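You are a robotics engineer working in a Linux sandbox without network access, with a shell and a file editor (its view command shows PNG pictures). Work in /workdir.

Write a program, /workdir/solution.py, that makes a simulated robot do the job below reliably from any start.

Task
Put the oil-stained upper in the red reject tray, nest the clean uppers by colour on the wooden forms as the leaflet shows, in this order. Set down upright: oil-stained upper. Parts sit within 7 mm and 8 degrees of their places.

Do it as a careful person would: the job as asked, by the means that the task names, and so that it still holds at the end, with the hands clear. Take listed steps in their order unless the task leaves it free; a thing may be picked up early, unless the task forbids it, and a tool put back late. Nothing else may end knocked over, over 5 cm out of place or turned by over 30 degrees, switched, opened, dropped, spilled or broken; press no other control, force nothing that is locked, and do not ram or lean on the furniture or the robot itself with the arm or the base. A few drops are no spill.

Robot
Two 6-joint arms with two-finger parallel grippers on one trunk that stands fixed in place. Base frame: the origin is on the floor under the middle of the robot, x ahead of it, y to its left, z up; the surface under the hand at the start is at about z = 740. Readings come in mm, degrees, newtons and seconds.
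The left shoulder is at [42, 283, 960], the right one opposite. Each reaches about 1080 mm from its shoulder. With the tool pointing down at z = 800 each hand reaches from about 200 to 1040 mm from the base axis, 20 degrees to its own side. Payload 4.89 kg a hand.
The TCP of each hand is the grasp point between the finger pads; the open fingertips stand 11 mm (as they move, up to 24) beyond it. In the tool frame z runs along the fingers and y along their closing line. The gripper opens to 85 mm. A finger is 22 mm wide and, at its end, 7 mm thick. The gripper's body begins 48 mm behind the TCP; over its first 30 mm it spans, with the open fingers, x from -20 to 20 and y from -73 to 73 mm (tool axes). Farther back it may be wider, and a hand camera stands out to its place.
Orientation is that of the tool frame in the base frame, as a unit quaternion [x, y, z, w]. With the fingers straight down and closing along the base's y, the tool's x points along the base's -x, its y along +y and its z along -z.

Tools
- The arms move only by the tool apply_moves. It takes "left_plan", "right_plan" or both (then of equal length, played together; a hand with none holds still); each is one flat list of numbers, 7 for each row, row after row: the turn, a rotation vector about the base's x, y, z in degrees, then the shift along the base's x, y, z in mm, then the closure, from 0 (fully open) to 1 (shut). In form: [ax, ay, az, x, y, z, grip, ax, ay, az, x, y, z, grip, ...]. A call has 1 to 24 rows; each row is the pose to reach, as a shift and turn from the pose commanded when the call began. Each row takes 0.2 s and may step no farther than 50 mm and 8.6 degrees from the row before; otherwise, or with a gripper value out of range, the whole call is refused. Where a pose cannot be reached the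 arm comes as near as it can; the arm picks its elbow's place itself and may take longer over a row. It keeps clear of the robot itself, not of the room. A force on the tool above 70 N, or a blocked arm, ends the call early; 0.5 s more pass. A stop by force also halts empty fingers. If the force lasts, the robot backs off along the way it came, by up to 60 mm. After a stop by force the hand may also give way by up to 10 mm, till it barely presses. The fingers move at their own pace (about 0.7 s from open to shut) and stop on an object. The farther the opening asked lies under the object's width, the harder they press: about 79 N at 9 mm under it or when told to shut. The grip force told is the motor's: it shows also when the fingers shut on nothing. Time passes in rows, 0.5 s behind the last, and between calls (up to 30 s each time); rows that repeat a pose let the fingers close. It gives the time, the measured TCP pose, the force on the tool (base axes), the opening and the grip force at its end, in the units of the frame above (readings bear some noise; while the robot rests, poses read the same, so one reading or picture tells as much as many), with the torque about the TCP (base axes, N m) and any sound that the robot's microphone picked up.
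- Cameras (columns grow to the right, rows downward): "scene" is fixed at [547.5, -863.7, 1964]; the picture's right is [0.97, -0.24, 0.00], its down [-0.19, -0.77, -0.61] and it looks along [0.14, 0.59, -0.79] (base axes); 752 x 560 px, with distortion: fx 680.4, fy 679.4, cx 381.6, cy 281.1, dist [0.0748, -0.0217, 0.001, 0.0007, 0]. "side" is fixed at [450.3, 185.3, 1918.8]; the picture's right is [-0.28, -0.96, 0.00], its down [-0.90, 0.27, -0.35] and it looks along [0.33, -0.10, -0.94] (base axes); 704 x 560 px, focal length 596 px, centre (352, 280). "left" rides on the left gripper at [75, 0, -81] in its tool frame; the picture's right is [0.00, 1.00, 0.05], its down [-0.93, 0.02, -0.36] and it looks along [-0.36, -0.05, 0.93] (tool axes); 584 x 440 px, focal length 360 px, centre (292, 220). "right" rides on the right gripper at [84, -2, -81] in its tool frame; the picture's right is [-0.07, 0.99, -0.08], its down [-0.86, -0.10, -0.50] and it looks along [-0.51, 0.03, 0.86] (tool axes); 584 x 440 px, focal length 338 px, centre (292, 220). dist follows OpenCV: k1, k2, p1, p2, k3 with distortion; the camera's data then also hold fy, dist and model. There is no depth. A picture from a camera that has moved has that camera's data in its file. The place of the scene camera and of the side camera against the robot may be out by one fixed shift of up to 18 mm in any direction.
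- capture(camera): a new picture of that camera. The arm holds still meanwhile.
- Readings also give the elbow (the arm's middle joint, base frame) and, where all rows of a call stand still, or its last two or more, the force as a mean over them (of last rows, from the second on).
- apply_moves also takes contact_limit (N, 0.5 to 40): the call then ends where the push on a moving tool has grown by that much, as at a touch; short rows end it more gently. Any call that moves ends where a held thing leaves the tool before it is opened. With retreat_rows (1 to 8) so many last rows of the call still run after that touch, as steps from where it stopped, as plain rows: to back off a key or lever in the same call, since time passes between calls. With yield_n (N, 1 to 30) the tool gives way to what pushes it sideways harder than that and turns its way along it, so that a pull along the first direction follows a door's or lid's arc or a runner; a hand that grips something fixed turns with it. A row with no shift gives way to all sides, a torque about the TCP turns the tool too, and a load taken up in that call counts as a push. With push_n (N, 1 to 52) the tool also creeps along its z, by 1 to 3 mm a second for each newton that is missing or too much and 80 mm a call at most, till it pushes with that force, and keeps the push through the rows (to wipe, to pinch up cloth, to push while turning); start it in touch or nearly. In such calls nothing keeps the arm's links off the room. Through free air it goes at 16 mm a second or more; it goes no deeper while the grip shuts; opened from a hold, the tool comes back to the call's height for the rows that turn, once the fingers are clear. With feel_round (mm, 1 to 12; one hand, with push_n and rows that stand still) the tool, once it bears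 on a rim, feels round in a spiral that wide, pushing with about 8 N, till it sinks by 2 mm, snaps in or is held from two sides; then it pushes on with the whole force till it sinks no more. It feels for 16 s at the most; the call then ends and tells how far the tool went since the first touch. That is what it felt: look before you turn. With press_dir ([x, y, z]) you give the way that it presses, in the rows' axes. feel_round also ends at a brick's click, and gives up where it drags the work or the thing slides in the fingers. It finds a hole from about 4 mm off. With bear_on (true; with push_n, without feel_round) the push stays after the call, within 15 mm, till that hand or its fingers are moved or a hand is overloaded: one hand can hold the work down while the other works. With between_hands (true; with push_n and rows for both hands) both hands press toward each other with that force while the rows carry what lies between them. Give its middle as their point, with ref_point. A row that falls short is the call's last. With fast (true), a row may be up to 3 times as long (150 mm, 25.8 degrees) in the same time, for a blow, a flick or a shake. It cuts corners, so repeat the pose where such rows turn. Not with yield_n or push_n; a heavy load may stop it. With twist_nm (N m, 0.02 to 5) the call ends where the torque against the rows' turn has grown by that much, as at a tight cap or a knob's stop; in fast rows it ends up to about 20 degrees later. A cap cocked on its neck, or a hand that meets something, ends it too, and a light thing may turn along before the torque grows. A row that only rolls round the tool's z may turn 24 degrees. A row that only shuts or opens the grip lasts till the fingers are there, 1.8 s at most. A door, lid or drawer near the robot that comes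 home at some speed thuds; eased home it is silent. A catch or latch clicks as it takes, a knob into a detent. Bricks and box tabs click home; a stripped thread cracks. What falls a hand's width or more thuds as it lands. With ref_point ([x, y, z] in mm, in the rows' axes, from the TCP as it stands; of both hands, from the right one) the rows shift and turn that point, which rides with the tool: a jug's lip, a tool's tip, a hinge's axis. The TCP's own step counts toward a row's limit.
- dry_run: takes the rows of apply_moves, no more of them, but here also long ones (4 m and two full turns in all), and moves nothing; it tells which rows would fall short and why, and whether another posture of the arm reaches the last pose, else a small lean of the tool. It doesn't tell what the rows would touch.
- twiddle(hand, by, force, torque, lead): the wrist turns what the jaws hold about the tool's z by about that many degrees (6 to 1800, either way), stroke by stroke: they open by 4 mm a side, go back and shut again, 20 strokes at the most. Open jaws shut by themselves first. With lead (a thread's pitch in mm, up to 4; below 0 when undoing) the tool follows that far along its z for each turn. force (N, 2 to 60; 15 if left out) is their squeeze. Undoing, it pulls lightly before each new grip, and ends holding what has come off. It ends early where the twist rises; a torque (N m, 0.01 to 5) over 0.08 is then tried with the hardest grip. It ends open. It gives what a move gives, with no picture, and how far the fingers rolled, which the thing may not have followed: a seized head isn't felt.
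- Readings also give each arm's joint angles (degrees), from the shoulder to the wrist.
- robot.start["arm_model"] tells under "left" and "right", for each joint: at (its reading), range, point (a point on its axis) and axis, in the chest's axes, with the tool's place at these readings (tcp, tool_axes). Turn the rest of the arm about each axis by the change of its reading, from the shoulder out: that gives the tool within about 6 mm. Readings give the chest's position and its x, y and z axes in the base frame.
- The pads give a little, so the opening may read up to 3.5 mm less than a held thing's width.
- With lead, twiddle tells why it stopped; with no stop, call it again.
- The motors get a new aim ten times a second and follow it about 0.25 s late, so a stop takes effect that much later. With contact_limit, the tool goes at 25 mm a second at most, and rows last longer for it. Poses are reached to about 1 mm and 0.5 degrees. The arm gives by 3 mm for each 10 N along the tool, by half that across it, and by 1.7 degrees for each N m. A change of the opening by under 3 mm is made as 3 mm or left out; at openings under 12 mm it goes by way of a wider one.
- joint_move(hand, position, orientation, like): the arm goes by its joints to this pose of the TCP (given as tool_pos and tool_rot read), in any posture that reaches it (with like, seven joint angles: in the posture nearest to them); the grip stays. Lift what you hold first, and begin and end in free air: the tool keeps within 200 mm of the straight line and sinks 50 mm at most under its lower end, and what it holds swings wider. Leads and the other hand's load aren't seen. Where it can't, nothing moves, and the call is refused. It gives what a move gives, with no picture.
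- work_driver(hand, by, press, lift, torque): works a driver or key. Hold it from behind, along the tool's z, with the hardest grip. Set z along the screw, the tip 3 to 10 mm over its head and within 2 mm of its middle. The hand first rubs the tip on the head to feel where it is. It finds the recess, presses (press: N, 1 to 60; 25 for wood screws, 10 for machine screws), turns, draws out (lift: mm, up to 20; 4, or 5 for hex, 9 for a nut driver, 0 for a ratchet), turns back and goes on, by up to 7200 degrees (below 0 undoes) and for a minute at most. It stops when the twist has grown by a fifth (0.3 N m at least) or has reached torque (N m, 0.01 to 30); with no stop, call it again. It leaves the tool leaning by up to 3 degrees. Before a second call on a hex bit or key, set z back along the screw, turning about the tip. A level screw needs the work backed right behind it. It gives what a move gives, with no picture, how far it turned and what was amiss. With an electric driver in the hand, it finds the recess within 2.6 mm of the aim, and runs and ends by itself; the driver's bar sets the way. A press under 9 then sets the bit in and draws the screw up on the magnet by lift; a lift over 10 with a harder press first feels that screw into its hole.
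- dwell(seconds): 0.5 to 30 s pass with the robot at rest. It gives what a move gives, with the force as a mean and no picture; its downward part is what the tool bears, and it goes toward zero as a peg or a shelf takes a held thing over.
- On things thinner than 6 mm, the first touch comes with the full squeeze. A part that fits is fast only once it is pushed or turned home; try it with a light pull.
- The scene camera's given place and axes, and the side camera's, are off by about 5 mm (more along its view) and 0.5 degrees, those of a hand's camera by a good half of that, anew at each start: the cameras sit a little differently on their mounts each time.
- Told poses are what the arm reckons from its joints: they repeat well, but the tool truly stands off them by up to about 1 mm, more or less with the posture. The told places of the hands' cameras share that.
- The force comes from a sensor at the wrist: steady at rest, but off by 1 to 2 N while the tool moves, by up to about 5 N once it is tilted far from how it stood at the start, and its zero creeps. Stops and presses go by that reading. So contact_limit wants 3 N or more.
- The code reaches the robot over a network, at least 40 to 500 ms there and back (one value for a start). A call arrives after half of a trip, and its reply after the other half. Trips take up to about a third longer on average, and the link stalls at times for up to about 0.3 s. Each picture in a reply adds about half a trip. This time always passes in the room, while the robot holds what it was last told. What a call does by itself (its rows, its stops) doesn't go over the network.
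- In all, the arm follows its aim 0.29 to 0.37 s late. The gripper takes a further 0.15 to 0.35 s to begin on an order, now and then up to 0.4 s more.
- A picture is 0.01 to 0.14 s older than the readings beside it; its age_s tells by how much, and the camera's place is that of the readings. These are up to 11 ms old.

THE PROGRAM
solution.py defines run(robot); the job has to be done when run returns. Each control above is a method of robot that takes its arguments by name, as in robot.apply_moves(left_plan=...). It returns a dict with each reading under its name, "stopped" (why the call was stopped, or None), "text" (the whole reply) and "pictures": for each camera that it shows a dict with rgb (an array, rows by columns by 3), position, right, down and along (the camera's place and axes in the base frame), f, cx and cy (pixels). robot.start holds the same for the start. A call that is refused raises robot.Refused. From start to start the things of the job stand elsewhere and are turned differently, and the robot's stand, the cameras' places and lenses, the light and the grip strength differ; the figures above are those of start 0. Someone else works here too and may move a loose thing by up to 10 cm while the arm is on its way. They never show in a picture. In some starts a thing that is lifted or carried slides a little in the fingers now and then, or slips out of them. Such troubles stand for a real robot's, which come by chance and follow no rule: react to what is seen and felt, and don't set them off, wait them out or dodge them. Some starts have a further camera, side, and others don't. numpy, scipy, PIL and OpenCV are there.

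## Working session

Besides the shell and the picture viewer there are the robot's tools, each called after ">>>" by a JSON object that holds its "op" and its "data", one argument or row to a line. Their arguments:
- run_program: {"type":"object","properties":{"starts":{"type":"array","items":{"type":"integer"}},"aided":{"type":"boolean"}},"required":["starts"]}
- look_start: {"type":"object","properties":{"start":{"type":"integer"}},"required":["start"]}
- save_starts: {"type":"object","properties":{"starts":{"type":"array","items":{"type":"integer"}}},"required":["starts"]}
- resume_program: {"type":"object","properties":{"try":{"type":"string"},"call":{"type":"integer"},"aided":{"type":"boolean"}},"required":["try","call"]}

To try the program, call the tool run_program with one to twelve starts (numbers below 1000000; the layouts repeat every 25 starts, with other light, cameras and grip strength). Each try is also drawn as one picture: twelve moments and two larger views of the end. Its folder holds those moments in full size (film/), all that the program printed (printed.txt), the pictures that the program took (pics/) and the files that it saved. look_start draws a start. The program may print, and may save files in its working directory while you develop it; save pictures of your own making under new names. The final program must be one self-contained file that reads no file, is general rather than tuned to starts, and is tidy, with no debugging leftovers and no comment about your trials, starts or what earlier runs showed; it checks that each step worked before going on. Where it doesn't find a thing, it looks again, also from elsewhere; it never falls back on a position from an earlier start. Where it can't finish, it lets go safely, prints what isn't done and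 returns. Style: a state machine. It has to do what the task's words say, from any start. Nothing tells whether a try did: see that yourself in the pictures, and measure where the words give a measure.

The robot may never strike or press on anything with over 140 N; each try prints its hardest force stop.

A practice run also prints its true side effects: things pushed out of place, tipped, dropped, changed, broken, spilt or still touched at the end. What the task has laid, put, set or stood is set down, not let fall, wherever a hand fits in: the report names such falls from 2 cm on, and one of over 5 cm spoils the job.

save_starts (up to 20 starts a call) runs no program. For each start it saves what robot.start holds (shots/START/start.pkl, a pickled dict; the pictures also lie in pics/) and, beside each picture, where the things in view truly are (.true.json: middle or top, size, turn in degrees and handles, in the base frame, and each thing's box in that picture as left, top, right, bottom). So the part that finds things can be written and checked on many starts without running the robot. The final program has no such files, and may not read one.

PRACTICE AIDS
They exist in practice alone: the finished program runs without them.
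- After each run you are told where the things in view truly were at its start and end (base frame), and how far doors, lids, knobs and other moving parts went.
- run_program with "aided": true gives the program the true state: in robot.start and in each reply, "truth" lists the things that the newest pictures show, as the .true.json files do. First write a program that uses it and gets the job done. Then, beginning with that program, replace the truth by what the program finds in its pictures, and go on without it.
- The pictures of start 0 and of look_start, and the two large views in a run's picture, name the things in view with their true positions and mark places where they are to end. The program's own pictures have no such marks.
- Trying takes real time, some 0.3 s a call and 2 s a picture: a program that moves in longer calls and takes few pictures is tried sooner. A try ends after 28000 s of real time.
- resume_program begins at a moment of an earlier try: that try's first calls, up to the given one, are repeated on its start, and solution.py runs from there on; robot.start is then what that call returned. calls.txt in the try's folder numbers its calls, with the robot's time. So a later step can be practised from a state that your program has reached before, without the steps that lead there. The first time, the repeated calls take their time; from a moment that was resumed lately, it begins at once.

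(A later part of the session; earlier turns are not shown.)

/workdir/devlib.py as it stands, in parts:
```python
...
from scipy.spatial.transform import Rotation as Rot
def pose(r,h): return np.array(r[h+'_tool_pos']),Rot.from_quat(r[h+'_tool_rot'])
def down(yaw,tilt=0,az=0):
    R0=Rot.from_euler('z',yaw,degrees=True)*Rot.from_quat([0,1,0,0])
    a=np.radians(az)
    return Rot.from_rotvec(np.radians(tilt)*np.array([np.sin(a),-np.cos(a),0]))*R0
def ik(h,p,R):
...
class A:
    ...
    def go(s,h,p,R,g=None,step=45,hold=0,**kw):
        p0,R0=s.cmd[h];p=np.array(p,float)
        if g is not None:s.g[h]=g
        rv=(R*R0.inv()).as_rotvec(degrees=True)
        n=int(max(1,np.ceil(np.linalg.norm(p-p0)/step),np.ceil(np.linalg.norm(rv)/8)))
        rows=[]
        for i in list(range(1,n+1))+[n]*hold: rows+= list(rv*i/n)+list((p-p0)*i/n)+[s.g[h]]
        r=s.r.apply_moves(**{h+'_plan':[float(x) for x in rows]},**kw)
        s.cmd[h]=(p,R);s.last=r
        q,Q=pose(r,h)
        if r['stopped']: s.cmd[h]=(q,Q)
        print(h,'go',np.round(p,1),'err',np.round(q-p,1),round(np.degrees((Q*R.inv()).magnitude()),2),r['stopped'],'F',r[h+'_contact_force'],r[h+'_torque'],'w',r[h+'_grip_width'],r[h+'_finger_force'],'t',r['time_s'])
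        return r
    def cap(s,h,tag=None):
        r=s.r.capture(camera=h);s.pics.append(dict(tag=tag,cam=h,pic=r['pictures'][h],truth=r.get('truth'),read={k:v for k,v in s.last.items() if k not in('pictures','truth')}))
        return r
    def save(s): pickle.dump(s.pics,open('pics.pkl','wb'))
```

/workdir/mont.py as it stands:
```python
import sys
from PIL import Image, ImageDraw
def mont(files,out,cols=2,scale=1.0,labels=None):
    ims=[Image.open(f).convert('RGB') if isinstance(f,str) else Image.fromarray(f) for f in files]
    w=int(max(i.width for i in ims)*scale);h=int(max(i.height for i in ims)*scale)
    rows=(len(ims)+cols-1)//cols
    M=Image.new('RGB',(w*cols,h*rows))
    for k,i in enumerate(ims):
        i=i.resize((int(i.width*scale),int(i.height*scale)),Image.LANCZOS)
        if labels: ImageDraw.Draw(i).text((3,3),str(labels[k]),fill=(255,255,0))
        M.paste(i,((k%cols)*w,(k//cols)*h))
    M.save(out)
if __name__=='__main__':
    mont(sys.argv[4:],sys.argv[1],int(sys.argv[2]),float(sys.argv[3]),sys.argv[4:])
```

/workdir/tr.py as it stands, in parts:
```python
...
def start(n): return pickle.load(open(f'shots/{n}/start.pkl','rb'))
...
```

>>> {"op": "run_program", "data": {
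  "starts": [0],
  "aided": true
}}

```text
start 0: the program ran to its end; ended at 105 s after 82 calls; force stops 0; side effects: none; picture: runs/004_start0/film.png
truly, at the start (base frame, mm): oil-stained upper middle [1049.0, -221.0, 791.0], turned -165.0 degrees; red reject tray top [884.0, -442.0, 744.0], turned 100.0 degrees; small brown upper middle [623.0, -96.0, 789.0], turned -127.0 degrees; small brown upper middle [844.0, 218.0, 789.0], turned -178.0 degrees; small brown upper middle [886.0, -136.0, 789.0], turned 8.0 degrees; small brown upper middle [627.0, 151.0, 789.0], turned 103.0 degrees; small brown upper middle [836.0, 575.0, 789.0], turned 148.0 degrees; small black upper middle [896.0, 443.0, 789.0], turned 7.0 degrees; small black upper middle [613.0, 489.0, 789.0], turned 74.0 degrees; small black upper middle [616.0, 321.0, 789.0], turned -176.0 degrees; small black upper middle [708.0, -303.0, 789.0], turned 170.0 degrees
truly, at the end (base frame, mm): oil-stained upper middle [1049.0, -221.0, 791.0], turned -165.0 degrees; red reject tray top [884.0, -442.0, 744.0], turned 100.0 degrees; small brown upper middle [623.0, -96.0, 789.0], turned -127.0 degrees; small brown upper middle [844.0, 218.0, 789.0], turned -178.0 degrees; small brown upper middle [886.0, -136.0, 789.0], turned 8.0 degrees; small brown upper middle [627.0, 151.0, 789.0], turned 103.0 degrees; small brown upper middle [836.0, 575.0, 789.0], turned 148.0 degrees; small black upper middle [896.0, 443.0, 789.0], turned 7.0 degrees; small black upper middle [613.0, 489.0, 789.0], turned 74.0 degrees; small black upper middle [616.0, 321.0, 789.0], turned -176.0 degrees; small black upper middle [601.0, -381.0, 789.0], turned -90.0 degrees
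t go [630.3 168.8 991.2] err [ 0.3 -0.3  0.1] 0.2 None F [0.1, -0.5, -0.4] [0.06, 0.03, 0.02] w 85.2 0.1 t 79.3
    [  9.   15.    0.   98.4 121.4  84.1 -35.6] [9.0, 15.0, 0.0, 98.4, 121.5, 84.0, -35.6]
left go [616.7 166.  991.2] err [0.2 0.1 0.2] 0.34 None F [1.1, 0.1, -0.8] [-0.04, 0.16, 0.0] w 85.2 0.0 t 81.5
    [ 12.8  13.9   0.  100.3 123.9  92.2  12.6] [12.7, 13.8, 0.0, 100.3, 124.0, 92.0, 12.7]
left go [609.2 154.3 991.2] err [-0.1 -0.  -0.1] 0.27 None F [1.0, 0.2, -0.6] [-0.03, 0.14, 0.04] w 85.2 0.1 t 83.8
    [ 16.7  16.3   0.   95.7 116.8  98.8  61.3] [16.6, 16.2, 0.0, 95.8, 117.0, 98.6, 61.2]
left go [612.  140.7 991.2] err [-0.   0.1  0.4] 0.1 None F [0.9, 0.0, -0.3] [-0.01, 0.11, 0.04] w 85.2 0.0 t 86.0
    [ 18.1  21.    0.   87.1 105.   99.5 108.3] [18.1, 20.9, 0.0, 87.2, 105.0, 99.5, 108.4]
left go [623.7 133.2 991.2] err [-0.1 -0.4  0.2] 0.31 None F [0.5, -0.1, -0.1] [0.01, 0.04, 0.02] w 85.2 0.1 t 88.2
    [ 16.6  25.2   0.   79.5  95.9  94.7 152. ] [16.7, 25.2, 0.0, 79.5, 96.0, 94.9, 152.2]
left go [637.9  -8.9 971. ] err [-0.1  0.2  0.4] 0.19 None F [2.4, 1.0, 0.0] [-0.1, 0.23, 0.27] w 85.2 0.1 t 90.7
    [ 35.5  60.3   0.   25.3  50.2 119.7 145.2] [35.5, 60.0, 0.0, 26.0, 50.6, 119.9, 145.1]
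left go [544.3  13.8 971. ] err [-0.3  0.2 -0.2] 0.07 None F [3.6, 0.7, -2.4] [0.14, 0.29, 0.34] w 85.2 0.0 t 92.7
    [ 42.6  32.    0.   80.4  95.6 132.4 114.2] [42.7, 32.0, 0.0, 80.4, 95.4, 132.5, 114.2]
left go [480.5  86.  971. ] err [ 0.7  0.1 -0.2] 0.17 None F [2.7, 0.8, -3.1] [0.04, 0.05, 0.11] w 85.2 0.1 t 95.6
    [ 41.5  13.    0.  119.1 149.6 132.1  64.6] [41.4, 13.0, 0.0, 119.0, 149.6, 132.0, 64.7]
left go [467.7 168.  971. ] err [ 0.  -0.4 -0.6] 0.21 None F [1.1, -0.1, -2.5] [-0.04, -0.03, 0.03] w 85.2 0.0 t 97.5
    [ 24.    0.7   0.  141.6 184.8 106.7  17.5] [24.1, 1.0, 0.0, 141.6, 185.1, 106.9, 17.6]
left go [497.5 245.4 971. ] err [ 0.9 -0.3 -0.1] 0.24 None F [-0.9, -0.8, -2.6] [-0.08, -0.23, 0.12] w 85.2 0.1 t 99.4
    [ -9.2  -8.1   0.  148.  177.7  63.5 -29.9] [-9.2, -8.0, 0.0, 147.9, 177.5, 63.2, -30.0]
left go [575.  302.6 971. ] err [ 0.7 -0.9  0.2] 0.08 None F [-3.2, -1.5, -0.9] [0.03, -0.3, 0.33] w 85.2 0.0 t 101.4
    [-22.4   2.6   0.  126.4 131.6  45.1 -86.3] [-22.3, 2.7, 0.0, 126.4, 131.9, 45.0, -86.1]
left go [671.4 305.  971. ] err [-0.1 -0.4  0.6] 0.03 None F [-4.0, -2.5, 0.9] [0.32, -0.42, 0.29] w 85.2 0.0 t 104.3
    [ -16.8   25.2    0.    89.1   90.1   50.9 -125.5] [-16.8, 25.1, 0.0, 89.2, 90.1, 50.8, -125.5]
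```

```bash
cd /workdir; head -15 runs/004_start0/printed.txt | sed -E "s/\{'name': 'small black upper', 'centre': \[(896|613|616)[^}]*\}//g" | cut -c1-330; python3 - <<'E'
import pickle
from mont import mont
P=pickle.load(open('runs/004_start0/pics.pkl','rb'))
print([p['tag'] for p in P])
mont([P[i]['pic']['rgb'] for i in (1,3,4,8)]+[P[5]['pic']['rgb'][120:560,100:684],P[7]['pic']['rgb'][120:560,100:684]],'/tmp/a.png',3,0.9)
mont([p['pic']['rgb'] for p in P if p['tag']=='black'],'/tmp/b.png',5,0.55)
E
```

```text
left go [ 500.  600. 1100.] err [0.4 0.1 0.4] 0.23 None F [-0.2, -0.5, -0.1] [0.07, -0.06, 0.01] w 85.2 0.1 t 2.6
right go [ 600. -300. 1000.] err [ 0.3 -0.2 -0.1] 0.28 None F [0.0, 0.1, 0.7] [0.0, 0.0, 0.0] w 85.2 0.2 t 3.8
right go [ 737.5 -308.2  900. ] err [-0.6 -0.2 -1. ] 0.26 None F [-0.7, 0.9, -0.3] [-0.15, -0.1, -0.01] w 85.2 0.0 t 5.5
right go [ 737.5 -308.2  820. ] err [-0.3 -0.3 -0.4] 0.26 None F [-1.5, 0.7, 0.2] [-0.1, -0.21, 0.01] w 85.2 0.2 t 9.7
right go [ 737.5 -308.2  820. ] err [-0.3 -0.3  0. ] 0.26 None F [-1.2, 0.4, 0.8] [-0.07, -0.14, 0.01] w 45.6 50.5 t 11.7
right go [ 737.5 -308.2  820. ] err [-0.3 -0.3  0.1] 0.26 None F [-0.9, 0.6, 0.3] [-0.1, -0.14, 0.0] w 45.6 76.9 t 13.6
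right go [ 737.5 -308.2  880. ] err [-0.3 -0.3  0.4] 0.32 None F [-0.2, 0.1, -1.2] [-0.01, -0.04, 0.0] w 45.6 77.4 t 15.0
[, , , {'name': 'small black upper', 'centre': [707.0, -305.0, 849.0], 'size': [149.0, 94.0, 97.0], 'yaw': 170.0, 'tilt': 0, 'foot_top_z': [801.0, 898.0]}]
right go [ 600. -350.  880.] err [-0.3 -0.2  0.2] 0.11 None F [-0.6, 0.1, -0.2] [0.01, -0.08, 0.0] w 45.6 76.7 t 18.9
[, , , {'name': 'small black upper', 'centre': [601.0, -381.0, 849.0], 'size': [149.0, 94.0, 97.0], 'yaw': -90.0, 'tilt': 0, 'foot_top_z': [800.0, 898.0]}]
right go [ 600. -350.  810.] err [ 0.1 -0.2 10.5] 0.14 stopped in row 2 (right hand): the force on the tool changed by as much as was asked; the commanded pose now lies on the row's line, as far along as the tool got F [-0.9, -0.3, 0.4] [0.06, -0.14, -0.01] w 45.6 77.1 t 22.9
[, , , {'name': 'small black upper', 'centre': [601.0, -381.0, 789.0], 'size': [149.0, 94.0, 97.0], 'yaw': -90.0, 'tilt': 0, 'foot_top_z': [740.0, 838.0]}]
right go [ 600.1 -350.2  820.5] err [-0.1  0.   0. ] 0.0 None F [-0.9, -0.4, -0.1] [0.06, -0.11, -0.01] w 85.2 0.1 t 24.9
right go [ 600. -350.  950.] err [ 0.  -0.3 -0.4] 0.08 None F [-0.7, 0.2, 0.0] [-0.04, -0.1, -0.01] w 85.2 0.0 t 26.3
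[, , , {'name': 'small black upper', 'centre': [601.0, -381.0, 789.0], 'size': [149.0, 94.0, 97.0], 'yaw': -90.0, 'tilt': 0, 'foot_top_z': [740.0, 837.0]}]
['pre', 'pre', 'grip', 'grip', 'held', 'held', 'held', 'held', 'held', 'down', 'black', 'black', 'black', 'black', 'black', 'black', 'black', 'black', 'black', 'black', 'black', 'black', 'black', 'black', 'brown', 'brown', 'brown', 'brown', 'brown', 'brown', 'brown', 'brown', 'brown', 'brown', 'brown', 'brown', 'brown', 'brown', 'brown']
```

View /tmp/a.png

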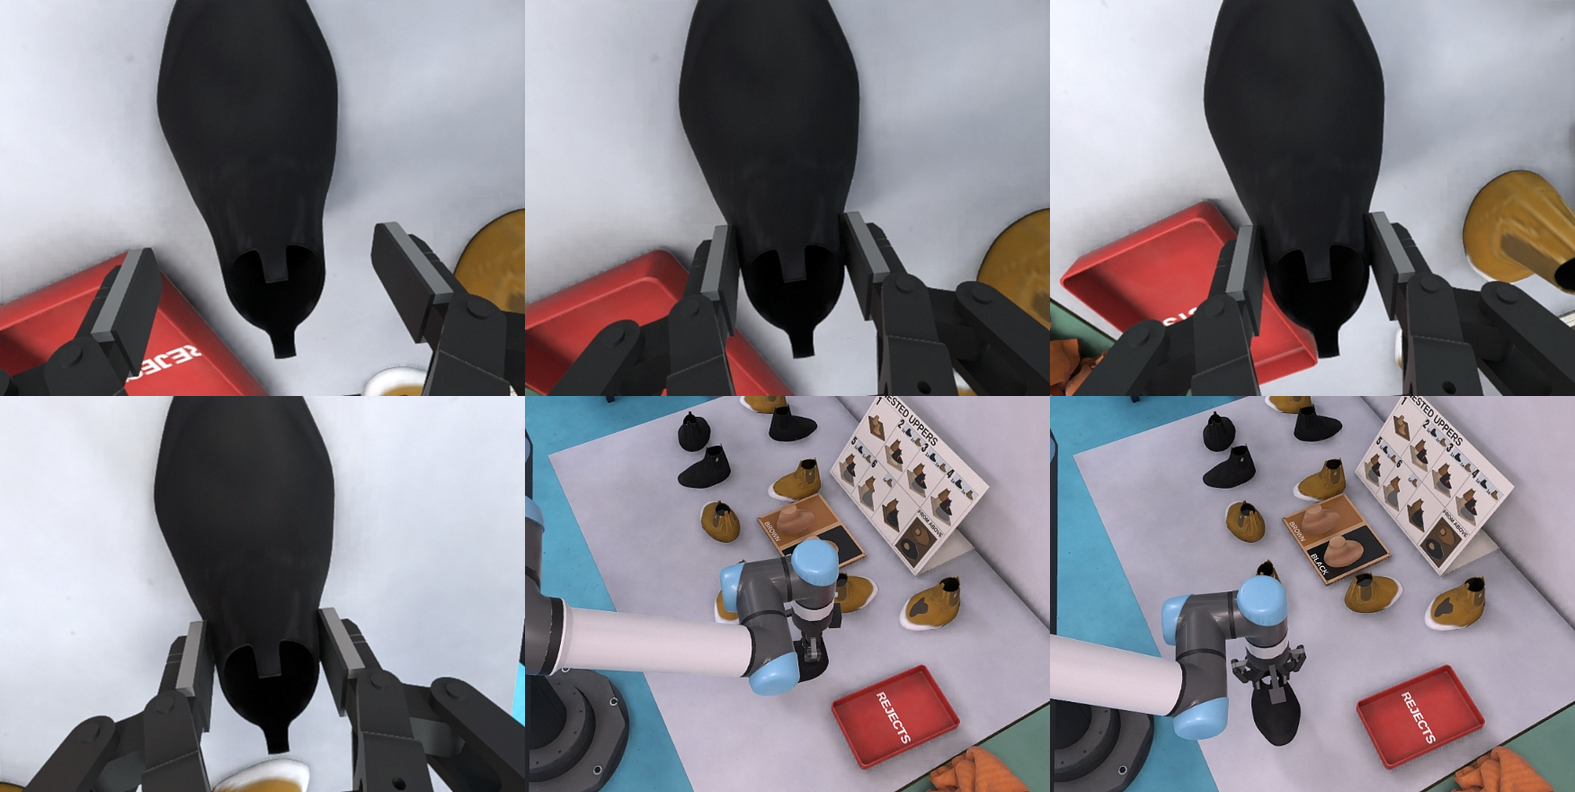

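View /tmp/b.png

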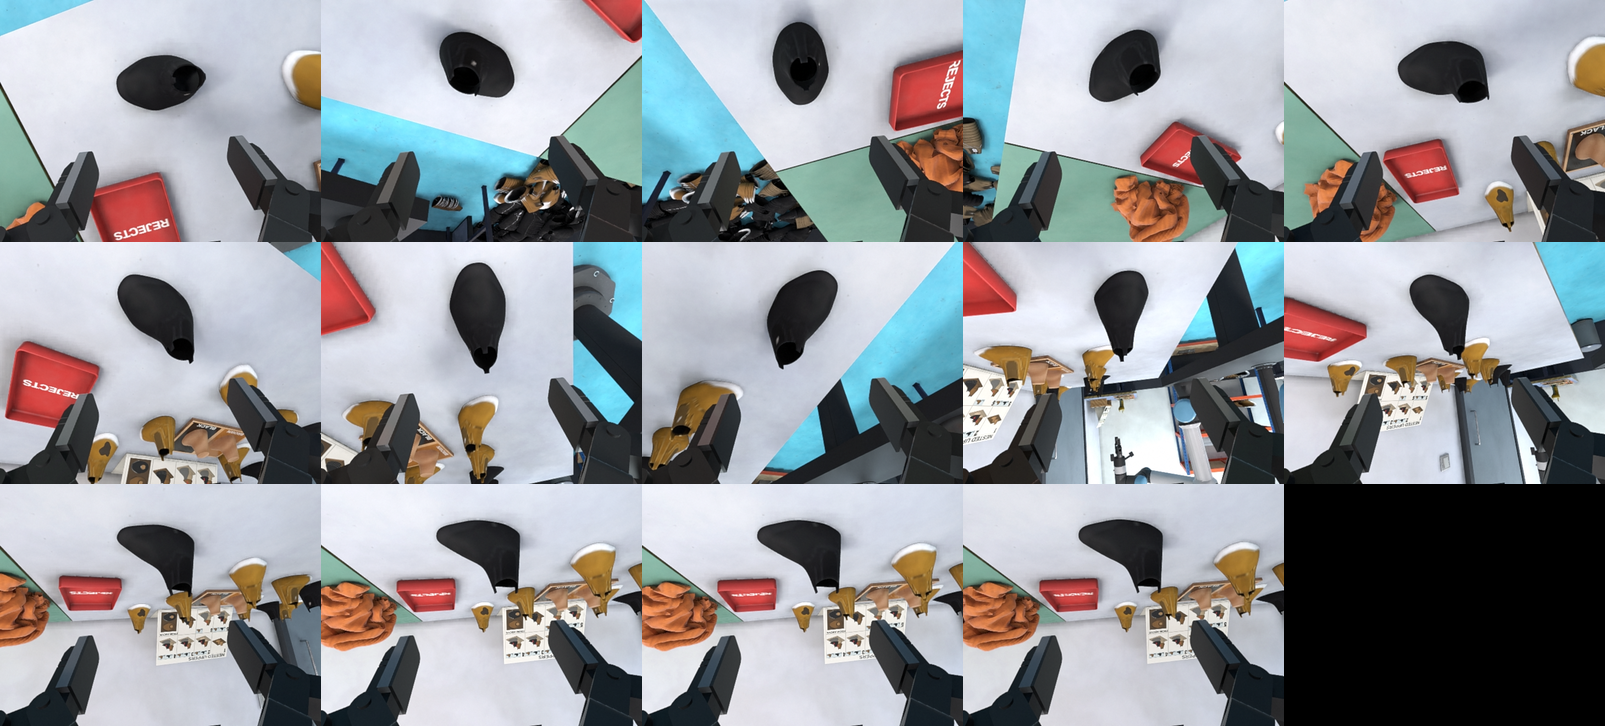

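```bash
cd /workdir; grep -n "stopped\|skip\|short" runs/004_start0/printed.txt | cut -c1-420; sed -n 38,47p runs/004_start0/printed.txt | cut -c1-200
cat > fitshape.py <<'E'
import pickle,numpy as np,cv2
from scipy.optimize import least_squares
from scipy import ndimage as ndi
from mont import mont
P=pickle.load(open('runs/004_start0/pics.pkl','rb'))
views=[p['pic'] for p in P if p['tag']=='black'][:12]
def proj(c,X):
    d=X-c['position'];z=d@c['along']
    return np.stack([c['cx']+c['f']*(d@c['right'])/z,c['cy']+c['f']*(d@c['down'])/z],-1)
C=np.array([601,-381,740.]);yaw=np.radians(-90);Rz=np.array([[np.cos(yaw),-np.sin(yaw),0],[np.sin(yaw),np.cos(yaw),0],[0,0,1]])
masks=[]
for v in views:
    g=v['rgb'].max(2)
    m=(g<105).astype(np.uint8);lab,n=ndi.label(m)
    u=proj(v,C+[0,0,25]).astype(int);m=ndi.binary_fill_holes(lab==lab[u[1],u[0]]);masks.append(m)
# carve
xs=np.arange(-85,86.);ys=np.arange(-55,56.);zs=np.arange(0,105.)
G=np.stack(np.meshgrid(xs,ys,zs,indexing='ij'),-1);W=G@Rz.T+C
S=np.full(G.shape[:3],1e9)
for v,m in zip(views,masks):
    sd=ndi.distance_transform_edt(m)-ndi.distance_transform_edt(~m)
    u=proj(v,W);val=ndi.map_coordinates(sd,[u[...,1]-.5,u[...,0]-.5],order=1,mode='nearest')*((W-v['position'])@v['along'])/v['f']
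    S=np.minimum(S,val)
O=S>-0.8
for z in range(0,102,5):
    i,j=np.nonzero(O[:,:,z])
    if len(i):print(z,xs[i].min(),xs[i].max(),ys[j].min(),ys[j].max(),round(xs[i].mean(),1),round(ys[j].mean(),1))
im=np.vstack([O.any(1).T[::-1],O[:,:,1].T[::-1]]).astype(np.uint8)*255
cv2.imwrite('/tmp/a.png',cv2.resize(im,None,fx=3,fy=3))
pickle.dump((views,masks),open('/tmp/vm.pkl','wb'))
E
python3 fitshape.py
```

```text
11:right go [ 600. -350.  810.] err [ 0.1 -0.2 10.5] 0.14 stopped in row 2 (right hand): the force on the tool changed by as much as was asked; the commanded pose now lies on the row's line, as far along as the tool got F [-0.9, -0.3, 0.4] [0.06, -0.14, -0.01] w 45.6 77.1 t 22.9
39:skip 45 0 [ 419.42422658 -394.19772066  928.45022627] [-37.02931223 -27.37031214   0.         167.35965228 178.59067019
    [-59.6 -19.3   0.  151.3 132.4  45.  -89.4] [-59.7, -19.4, 0.0, 151.7, 132.9, 44.7, -89.3]
skip 45 0 [ 419.42422658 -394.19772066  928.45022627] [-37.02931223 -27.37031214   0.         167.35965228 178.59067019
  64.79638773 -28.0759321 ]
right go [ 436.5 -302.   928.5] err [  11.5 -146.7   -0.6] 48.68 None F [-0.9, -0.5, 0.7] [0.04, -0.09, 0.03] w 85.2 0.1 t 57.3
    [ 15.7   0.3   0.  150.6 185.9 120.4  36. ] [-54.0, -24.0, 0.0, 159.0, 151.6, 47.7, -66.2]
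right go [ 510.8 -222.3  928.5] err [ -62.7 -226.5   -0.6] 83.78 None F [-1.1, -0.5, 0.7] [0.05, -0.11, 0.02] w 85.2 0.1 t 58.6
    [ 28.   15.2   0.  117.4 129.6 134.9  94.2] [-54.1, -23.9, 0.0, 159.0, 151.5, 47.6, -66.4]
right go [ 617.4 -199.7  928.5] err [-168.3 -248.1   -0.6] 118.16 None F [-1.1, -0.7, 0.1] [0.1, -0.17, 0.05] w 85.2 0.2 t 60.1
    [ 22.5  35.3   0.   78.8  85.8 126.6 132.1] [-53.5, -23.4, 0.0, 159.1, 153.0, 47.9, -65.1]
right go [ 500. -500. 1050.] err [-167.8 -248.9    0.3] 118.27 None F [-0.3, -0.6, -0.5] [0.08, 0.07, -0.17] w 85.2 0.1 t 63.9
0 -76.0 70.0 -46.0 45.0 -3.2 -0.8
5 -75.0 66.0 -44.0 43.0 -5.2 -0.8
10 -75.0 63.0 -41.0 40.0 -7.5 -0.9
15 -74.0 59.0 -39.0 37.0 -9.9 -1.2
20 -73.0 55.0 -37.0 34.0 -12.4 -1.7
25 -72.0 51.0 -35.0 31.0 -15.2 -2.1
30 -71.0 46.0 -32.0 29.0 -18.3 -2.5
35 -69.0 39.0 -30.0 28.0 -21.5 -2.8
40 -69.0 31.0 -28.0 26.0 -24.9 -2.9
45 -68.0 22.0 -27.0 25.0 -28.0 -2.7
50 -66.0 13.0 -25.0 24.0 -30.5 -2.4
55 -65.0 7.0 -24.0 22.0 -32.4 -2.1
60 -64.0 1.0 -24.0 21.0 -33.4 -1.9
65 -63.0 -2.0 -22.0 20.0 -34.2 -1.7
70 -62.0 -4.0 -21.0 18.0 -34.6 -1.6
75 -61.0 -7.0 -19.0 17.0 -35.1 -1.0
80 -60.0 -10.0 -16.0 11.0 -35.4 -2.1
85 -59.0 -12.0 -10.0 7.0 -34.4 -4.0
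90 -57.0 -15.0 -5.0 3.0 -37.2 -0.9
```

View /tmp/a.png

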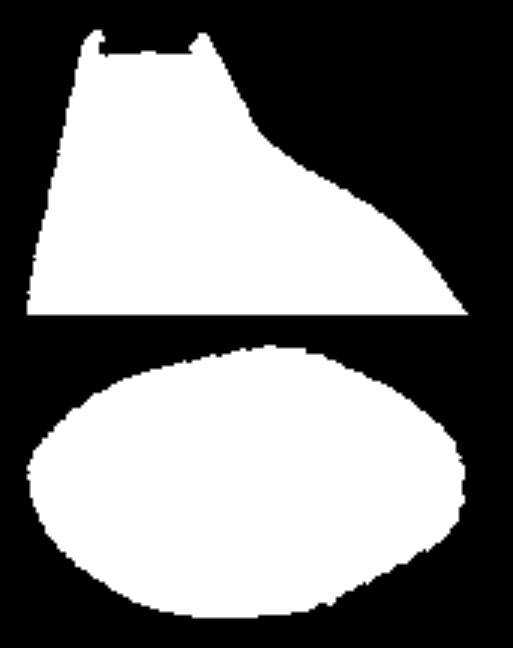

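```bash
cd /workdir; cat > fitshape2.py <<'E'
import pickle,numpy as np,cv2
from scipy import ndimage as ndi
from scipy.spatial import cKDTree
from scipy.interpolate import CubicSpline
from scipy.spatial.transform import Rotation as Rot
from mont import mont
views,masks=pickle.load(open('/tmp/vm.pkl','rb'))
P=pickle.load(open('runs/004_start0/pics.pkl','rb'))
objs=[(np.array([601,-381,740.]),-90)]*12
# close views
for i,(c,y) in ((0,([708,-303,740.],170)),(1,([708,-303,740.],170)),(9,([601,-381,740.],-90))):
    v=P[i]['pic'];views.append(v);objs.append((np.array(c),y))
def cam(c,e):
    R=np.array([c['right'],c['down'],c['along']]).T
    return c['position']+R@e[:3],R@Rot.from_rotvec(e[3:]/300).as_matrix()
def proj(c,e,X):
    p,R=cam(c,e);d=(X-p)@R
    return np.array([c['cx']-.5,c['cy']-.5])+c['f']*d[...,:2]/d[...,2:]
Z=np.array([0,8,16,24,32,40,48,56,66,76,84.]);NA=20
CX=np.interp(Z,[0,20,40,56,84],[0,-9,-20,-30,-34])
A0=np.interp(Z,[0,30,45,56,84],[74,58,42,32,22]);B0=np.interp(Z,[0,30,50,84],[46,31,24,18])
th=np.arange(NA)*2*np.pi/NA
r=1/np.hypot(np.cos(th)[None]/A0[:,None],np.sin(th)[None]/B0[:,None]);r0=r.copy()
NT=120;tt=np.arange(NT)*2*np.pi/NT
Wt=CubicSpline(np.append(th,2*np.pi),np.vstack([np.eye(NA),np.eye(NA)[:1]]),bc_type='periodic')(tt)
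zz=np.linspace(0,1,43)*84;Wz=CubicSpline(Z,np.eye(len(Z)),bc_type='natural')(zz)
def build(par):
    r=par[:len(Z)*NA].reshape(len(Z),NA);x=par[len(Z)*NA:]
    R=Wz@r@Wt.T;cx=Wz@CX
    zs=zz[:,None]*(1+(x[0]+x[1]*np.cos(tt)+x[2]*np.cos(2*tt))[None]/84*(zz[:,None]/84)**4)
    V=np.stack([cx[:,None]+R*np.cos(tt),R*np.sin(tt),zs],-1)
    tabs=[]
    for (xb,xt,y,w,zt) in (x[3:8],x[8:13]):
        a,b=np.meshgrid(np.linspace(0,1,12),np.linspace(-1,1,7),indexing='ij')
        tabs.append(np.stack([xb+(xt-xb)*a,y+w*b,82+(zt-82)*a],-1).reshape(-1,3))
    return V,tabs
par=np.concatenate([r.ravel(),[0,0,0,-57,-56,0,4,96,-13,-15,0,4,96]]);NS=len(par)
e=np.zeros(6);po=np.zeros((2,4))
def world(X,i,po):
    c,y=objs[i];k=0 if y==-90 else 1
    return Rot.from_euler('z',y+po[k,3],degrees=True).apply(X)+c+[po[k,0],po[k,1],0]
def cloud(par):
    V,t=build(par);return np.vstack([V.reshape(-1,3)]+t)
grays=[v['rgb'].astype(np.float32).mean(2) for v in views]
for it in range(14):
    V,tabs=build(par);X=cloud(par)
    dX=np.stack([(cloud(par+np.eye(NS)[k]*.1)-X)/.1 for k in range(NS)],-1)
    J=[];res=[];vis=[]
    for i,v in enumerate(views):
        u=proj(v,e,world(X,i,po));m=np.zeros((440,584),np.uint8);U=u[:V.size//3].reshape(len(zz),NT,2)
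        for k in range(len(zz)-1):cv2.fillConvexPoly(m,cv2.convexHull(np.round(U[k:k+2].reshape(-1,2)*16).astype(np.int32)),1,shift=4)
        for k in range(2):cv2.fillConvexPoly(m,cv2.convexHull(np.round(u[V.size//3+84*k:][:84]*16).astype(np.int32)),1,shift=4)
        c=max(cv2.findContours(m,cv2.RETR_EXTERNAL,cv2.CHAIN_APPROX_NONE)[0],key=len)[:,0].astype(float)
        s=ndi.gaussian_filter1d(c,2.5,axis=0,mode='wrap',order=1);n=np.stack([-s[:,1],s[:,0]],1);n/=np.linalg.norm(n,axis=1)[:,None]
        c=c[::2];n=n[::2];ok=(c[:,1]>5)&(c[:,1]<434);c=c[ok];n=n[ok]
        _,idx=cKDTree(u).query(c,8);sc=((u[idx]-c[:,None])*n[:,None]).sum(-1)-0.15*np.abs(((u[idx]-c[:,None])*(n[:,::-1]*[1,-1])[:,None]).sum(-1));idx=idx[np.arange(len(c)),sc.argmax(1)]
        w=12 if it<4 else 5
        t=np.arange(-w,w+.01,.25);q=u[idx][:,None]+t[None,:,None]*n[:,None]
        g=ndi.map_coordinates(grays[i],[q[...,1],q[...,0]],order=1,mode='nearest');d=ndi.gaussian_filter1d(g,2,axis=1,order=1)
        off=t[d.argmax(1)];ok=(d.max(1)>4)&(np.abs(off)<w-.3)&(g[:,0]<80)
        idx=idx[ok];n=n[ok];off=off[ok];Xi=X[idx]
        f=lambda X_,e_,po_:(proj(v,e_,world(X_,i,po_))*n).sum(1)
        f0=f(Xi,e,po);G=np.stack([(f(Xi+np.eye(3)[k]*.01,e,po)-f0)/.01 for k in range(3)],1)
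        Js=np.einsum('nk,nks->ns',G,dX[idx]);Je=np.stack([(f(Xi,e+np.eye(6)[k]*.01,po)-f0)/.01 for k in range(6)],1)
        Jp=np.stack([(f(Xi,e,po+np.eye(8)[k].reshape(2,4)*.01)-f0)/.01 for k in range(8)],1)
        J.append(np.hstack([Js,Je,Jp]));res.append(off)
        im=v['rgb'].copy()
        for p in u[idx]:im[int(round(p[1])),int(round(p[0]))]=(255,0,0)
        cc=c.mean(0).astype(int);cc=np.clip(cc,130,[454,310]);vis.append(im[cc[1]-130:cc[1]+130,cc[0]-130:cc[0]+130])
    J=np.vstack(J);res=np.concatenate(res);w=1/np.sqrt(1+(res/(3 if it<4 else .7))**2)
    N=NS+14;x=np.concatenate([par,e,po.ravel()]);x0=np.concatenate([r0.ravel(),par[r0.size:],np.zeros(14)])
    D2z=np.diff(np.eye(len(Z)),2,axis=0);D2t=np.roll(np.eye(NA),1,0)-2*np.eye(NA)+np.roll(np.eye(NA),-1,0)
    Reg=np.vstack([np.kron(D2z,np.eye(NA))*.5,np.kron(np.eye(len(Z)),D2t)*.25,np.kron(np.diff(np.eye(len(Z)),axis=0),D2t)*.7]);Reg=np.hstack([Reg,np.zeros((len(Reg),N-r0.size))])
    pr=np.diag(np.concatenate([np.full(r0.size,.02),np.full(13,.5),np.full(6,.5),np.full(8,20.)*np.array([1,1,1,1,.2,.2,1,.2])]))
    Reg=np.vstack([Reg,pr])
    dx=np.linalg.lstsq(np.vstack([J*w[:,None],Reg]),np.concatenate([res*w,Reg@(x0-x)]),rcond=None)[0];x+=dx
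    par,e,po=x[:NS],x[NS:NS+6],x[NS+6:].reshape(2,4)
    if it%4==1:print(it,np.sqrt(np.mean(res**2)),np.median(abs(res)),e.round(2))
X=cloud(par);print(X.min(0).round(1),X.max(0).round(1),po.round(1),par[r0.size:].round(1))
V,_=build(par)
for k in range(0,43,3):print(zz[k],V[k].min(0).round(1),V[k].max(0).round(1))
pickle.dump((Z,CX,par,NA,e,V),open('shape.pkl','wb'))
mont(vis,'/tmp/a.png',5,1.2)
E
python3 fitshape2.py
```

```text
1 0.8969572192326668 0.25 [-0.47  1.58  3.6  -0.44  0.57 -1.57]
5 0.45629771433111743 0.25 [-0.48  2.38  3.49  0.18  0.67 -1.81]
9 0.485305826975284 0.25 [-0.45  2.45  3.49  0.23  0.66 -1.85]
13 0.47090906895172746 0.25 [-0.45  2.47  3.5   0.25  0.67 -1.9 ]
[-73. -46.   0.] [73.2 47.5 97.1] [[ 0.   0.   0.  -0. ]
 [-0.5  0.4  0.   0.5]] [ -2.6   0.8   2.9 -57.6 -54.6  -1.5   4.   96.4 -12.  -15.2   1.8   0.2
  97.1]
0.0 [-73. -46.   0.] [73.2 47.5  0. ]
6.0 [-72.1 -44.2   6. ] [65.4 45.2  6. ]
12.0 [-71.1 -42.   12. ] [57.6 42.2 12. ]
18.0 [-70.3 -39.1  18. ] [49.6 38.5 18. ]
24.0 [-69.7 -36.   24. ] [41.6 34.4 24. ]
29.999999999999996 [-69.1 -33.   30. ] [33.2 30.8 30. ]
36.0 [-67.6 -30.5  35.9] [23.5 28.2 36. ]
42.0 [-65.8 -28.3  41.8] [13.7 26.1 42. ]
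48.0 [-64.6 -26.4  47.7] [ 4.8 24.3 48.1]
53.99999999999999 [-63.3 -25.   53.4] [-3.4 22.8 54.1]
59.99999999999999 [-62.  -23.9  59. ] [-7.3 21.6 60.2]
66.0 [-60.9 -22.7  64.4] [-8.2 20.5 66.3]
72.0 [-59.8 -21.6  69.5] [-9.9 19.4 72.5]
78.0 [-58.9 -20.6  74.2] [-11.9  18.5  78.8]
84.0 [-58.  -19.7  78.5] [-13.4  17.6  85.1]/workdir/fitshape2.py:54: RuntimeWarning: invalid value encountered in divide
  s=ndi.gaussian_filter1d(c,2.5,axis=0,mode='wrap',order=1);n=np.stack([-s[:,1],s[:,0]],1);n/=np.linalg.norm(n,axis=1)[:,None]
```

View /tmp/a.png

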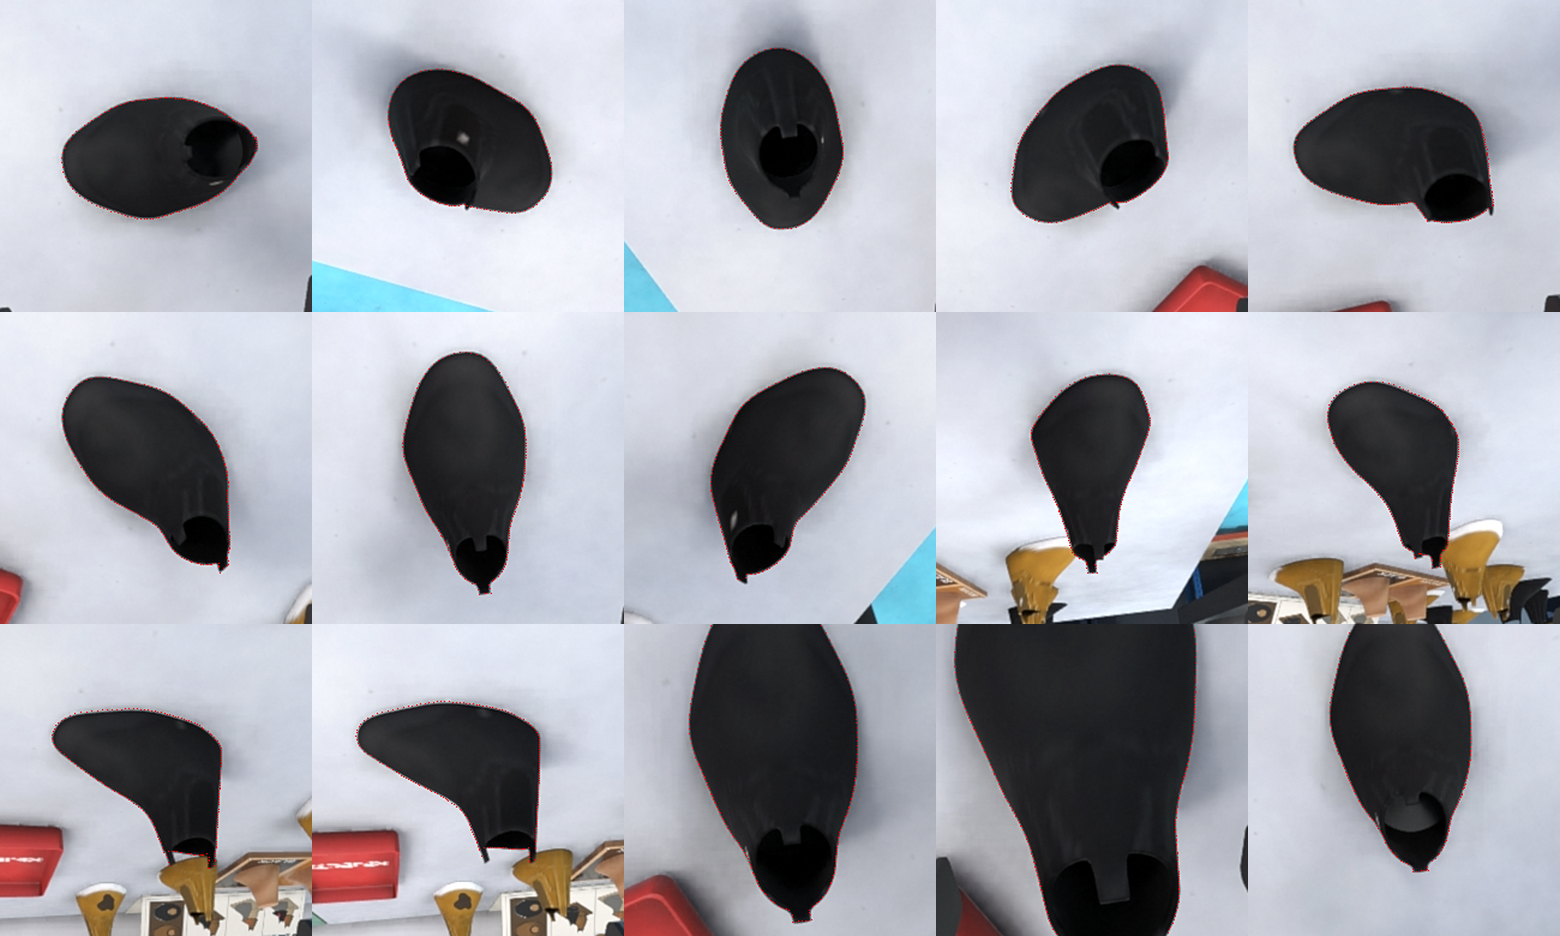

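```bash
cd /workdir; python3 - <<'E'
s=open('devlib.py').read()
s=s.replace("if r['stopped']: s.cmd[h]=(q,Q)","if r['stopped'] or np.linalg.norm(q-p)>3: s.cmd[h]=(q,Q)")
s=s.replace("        print(h,'go'","        log(h,'go'")
s=s.replace("def pose(r,h)","def log(*a):\n    with open('log.txt','a') as f: print(*a,file=f)\ndef pose(r,h)")
open('devlib.py','w').write(s)
E
cat > e2.py <<'E'
def run(robot):
    a=A(robot);h='right'
    a.go('left',[500,600,1100],down(0))
    pc=a.r.start['pictures'][h];p0,R0=pose(a.r.start,h)
    cam=R0.inv().apply(pc['position']-p0);al=R0.inv().apply(pc['along']-0.2*pc['down']);al/=np.linalg.norm(al)
    for tilt,az,d in ((20,0,330),(35,0,330),(40,40,330),(30,80,330),(0,0,300),(0,60,300),(-15,0,330),(0,110,330),(0,-40,330)):
        R=down(az,tilt,az);p=np.array([860,30,770])-R.apply(al)*d-R.apply(cam)
        q=ik(h,p,R)
        if q is None or abs(q[6])>170 or q[3]>150 or p[2]<880: log('skip',tilt,az,p,q);continue
        a.go(h,p,R);a.cap(h,'board')
    a.save()
E
cat devlib.py e2.py > solution.py
```

```text
(no output)
```

>>> {"op": "run_program", "data": {
  "starts": [0]
}}

```text
start 0: the program ran to its end; ended at 13 s after 9 calls; force stops 0; side effects: none; picture: runs/005_start0/film.png
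truly, at the start (base frame, mm): oil-stained upper middle [1049.0, -221.0, 791.0], turned -165.0 degrees; red reject tray top [884.0, -442.0, 744.0], turned 100.0 degrees; small brown upper middle [623.0, -96.0, 789.0], turned -127.0 degrees; small brown upper middle [844.0, 218.0, 789.0], turned -178.0 degrees; small brown upper middle [886.0, -136.0, 789.0], turned 8.0 degrees; small brown upper middle [627.0, 151.0, 789.0], turned 103.0 degrees; small brown upper middle [836.0, 575.0, 789.0], turned 148.0 degrees; small black upper middle [896.0, 443.0, 789.0], turned 7.0 degrees; small black upper middle [613.0, 489.0, 789.0], turned 74.0 degrees; small black upper middle [616.0, 321.0, 789.0], turned -176.0 degrees; small black upper middle [708.0, -303.0, 789.0], turned 170.0 degrees
truly, at the end (base frame, mm): oil-stained upper middle [1049.0, -221.0, 791.0], turned -165.0 degrees; red reject tray top [884.0, -442.0, 744.0], turned 100.0 degrees; small brown upper middle [623.0, -96.0, 789.0], turned -127.0 degrees; small brown upper middle [844.0, 218.0, 789.0], turned -178.0 degrees; small brown upper middle [886.0, -136.0, 789.0], turned 8.0 degrees; small brown upper middle [627.0, 151.0, 789.0], turned 103.0 degrees; small brown upper middle [836.0, 575.0, 789.0], turned 148.0 degrees; small black upper middle [896.0, 443.0, 789.0], turned 7.0 degrees; small black upper middle [613.0, 489.0, 789.0], turned 74.0 degrees; small black upper middle [616.0, 321.0, 789.0], turned -176.0 degrees; small black upper middle [708.0, -303.0, 789.0], turned 170.0 degrees; nesting leaflet middle [1088.0, 85.0, 864.0], turned -75.0 degrees; red reject tray middle [884.0, -442.0, 755.0], turned -80.0 degrees
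```

```bash
cd /workdir; cut -c1-100 runs/005_start0/log.txt; python3 - <<'E'
import pickle,numpy as np,cv2
from scipy.spatial.transform import Rotation as Rot
from mont import mont
P=pickle.load(open('runs/005_start0/pics.pkl','rb'));e=pickle.load(open('shape.pkl','rb'))[4]
def proj(c,X):
    R=np.array([c['right'],c['down'],c['along']]).T;p=c['position']+R@e[:3];R=R@Rot.from_rotvec(e[3:]/300).as_matrix();d=(X-p)@R
    return np.array([c['cx']-.5,c['cy']-.5])+c['f']*d[...,:2]/d[...,2:]
ims=[]
for p in P:
    x,y=np.meshgrid(np.arange(1000,720,-.6),np.arange(180,-120,-.6),indexing='ij')
    u=proj(p['pic'],np.stack([x,y,x*0+752],-1)).astype(np.float32)
    ims.append(cv2.remap(p['pic']['rgb'],u[...,0],u[...,1],cv2.INTER_LINEAR))
mont(ims,'/tmp/a.png',3,1)
E
```

```text
left go [ 500.  600. 1100.] err [ 0.2  0.5 -0.3] 0.23 None F [0.1, 0.0, 0.2] [0.01, -0.01, 0.02] w 8
right go [757.   15.8 976.3] err [ 0.4 -1.3  0.1] 0.12 None F [-0.6, 0.3, -0.2] [-0.02, -0.11, 0.01]
right go [707.1  15.8 942.6] err [ 0.3 -0.6  0.2] 0.18 None F [-0.1, -0.3, 0.5] [0.07, -0.01, 0.04] 
right go [740.9 -88.5 928.6] err [ 0.2 -0.   0.3] 0.37 None F [-0.8, -0.8, 0.0] [0.11, -0.11, 0.0] w
right go [ 850.1 -107.7  955.3] err [-0.  -0.3 -0.8] 0.19 None F [-0.3, -1.6, -0.3] [0.21, -0.05, 0.
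skip 0 0 [843.67696116  17.32025395 970.8523255 ] None
skip 0 60 [862.81946278   9.52396067 970.8523255 ] None
skip -15 0 [893.94365342  15.80227934 998.10832023] None
skip 0 110 [882.32011247  10.18735311 999.12098166] None
skip 0 -40 [830.76389214  35.99819928 999.12098166] None
```

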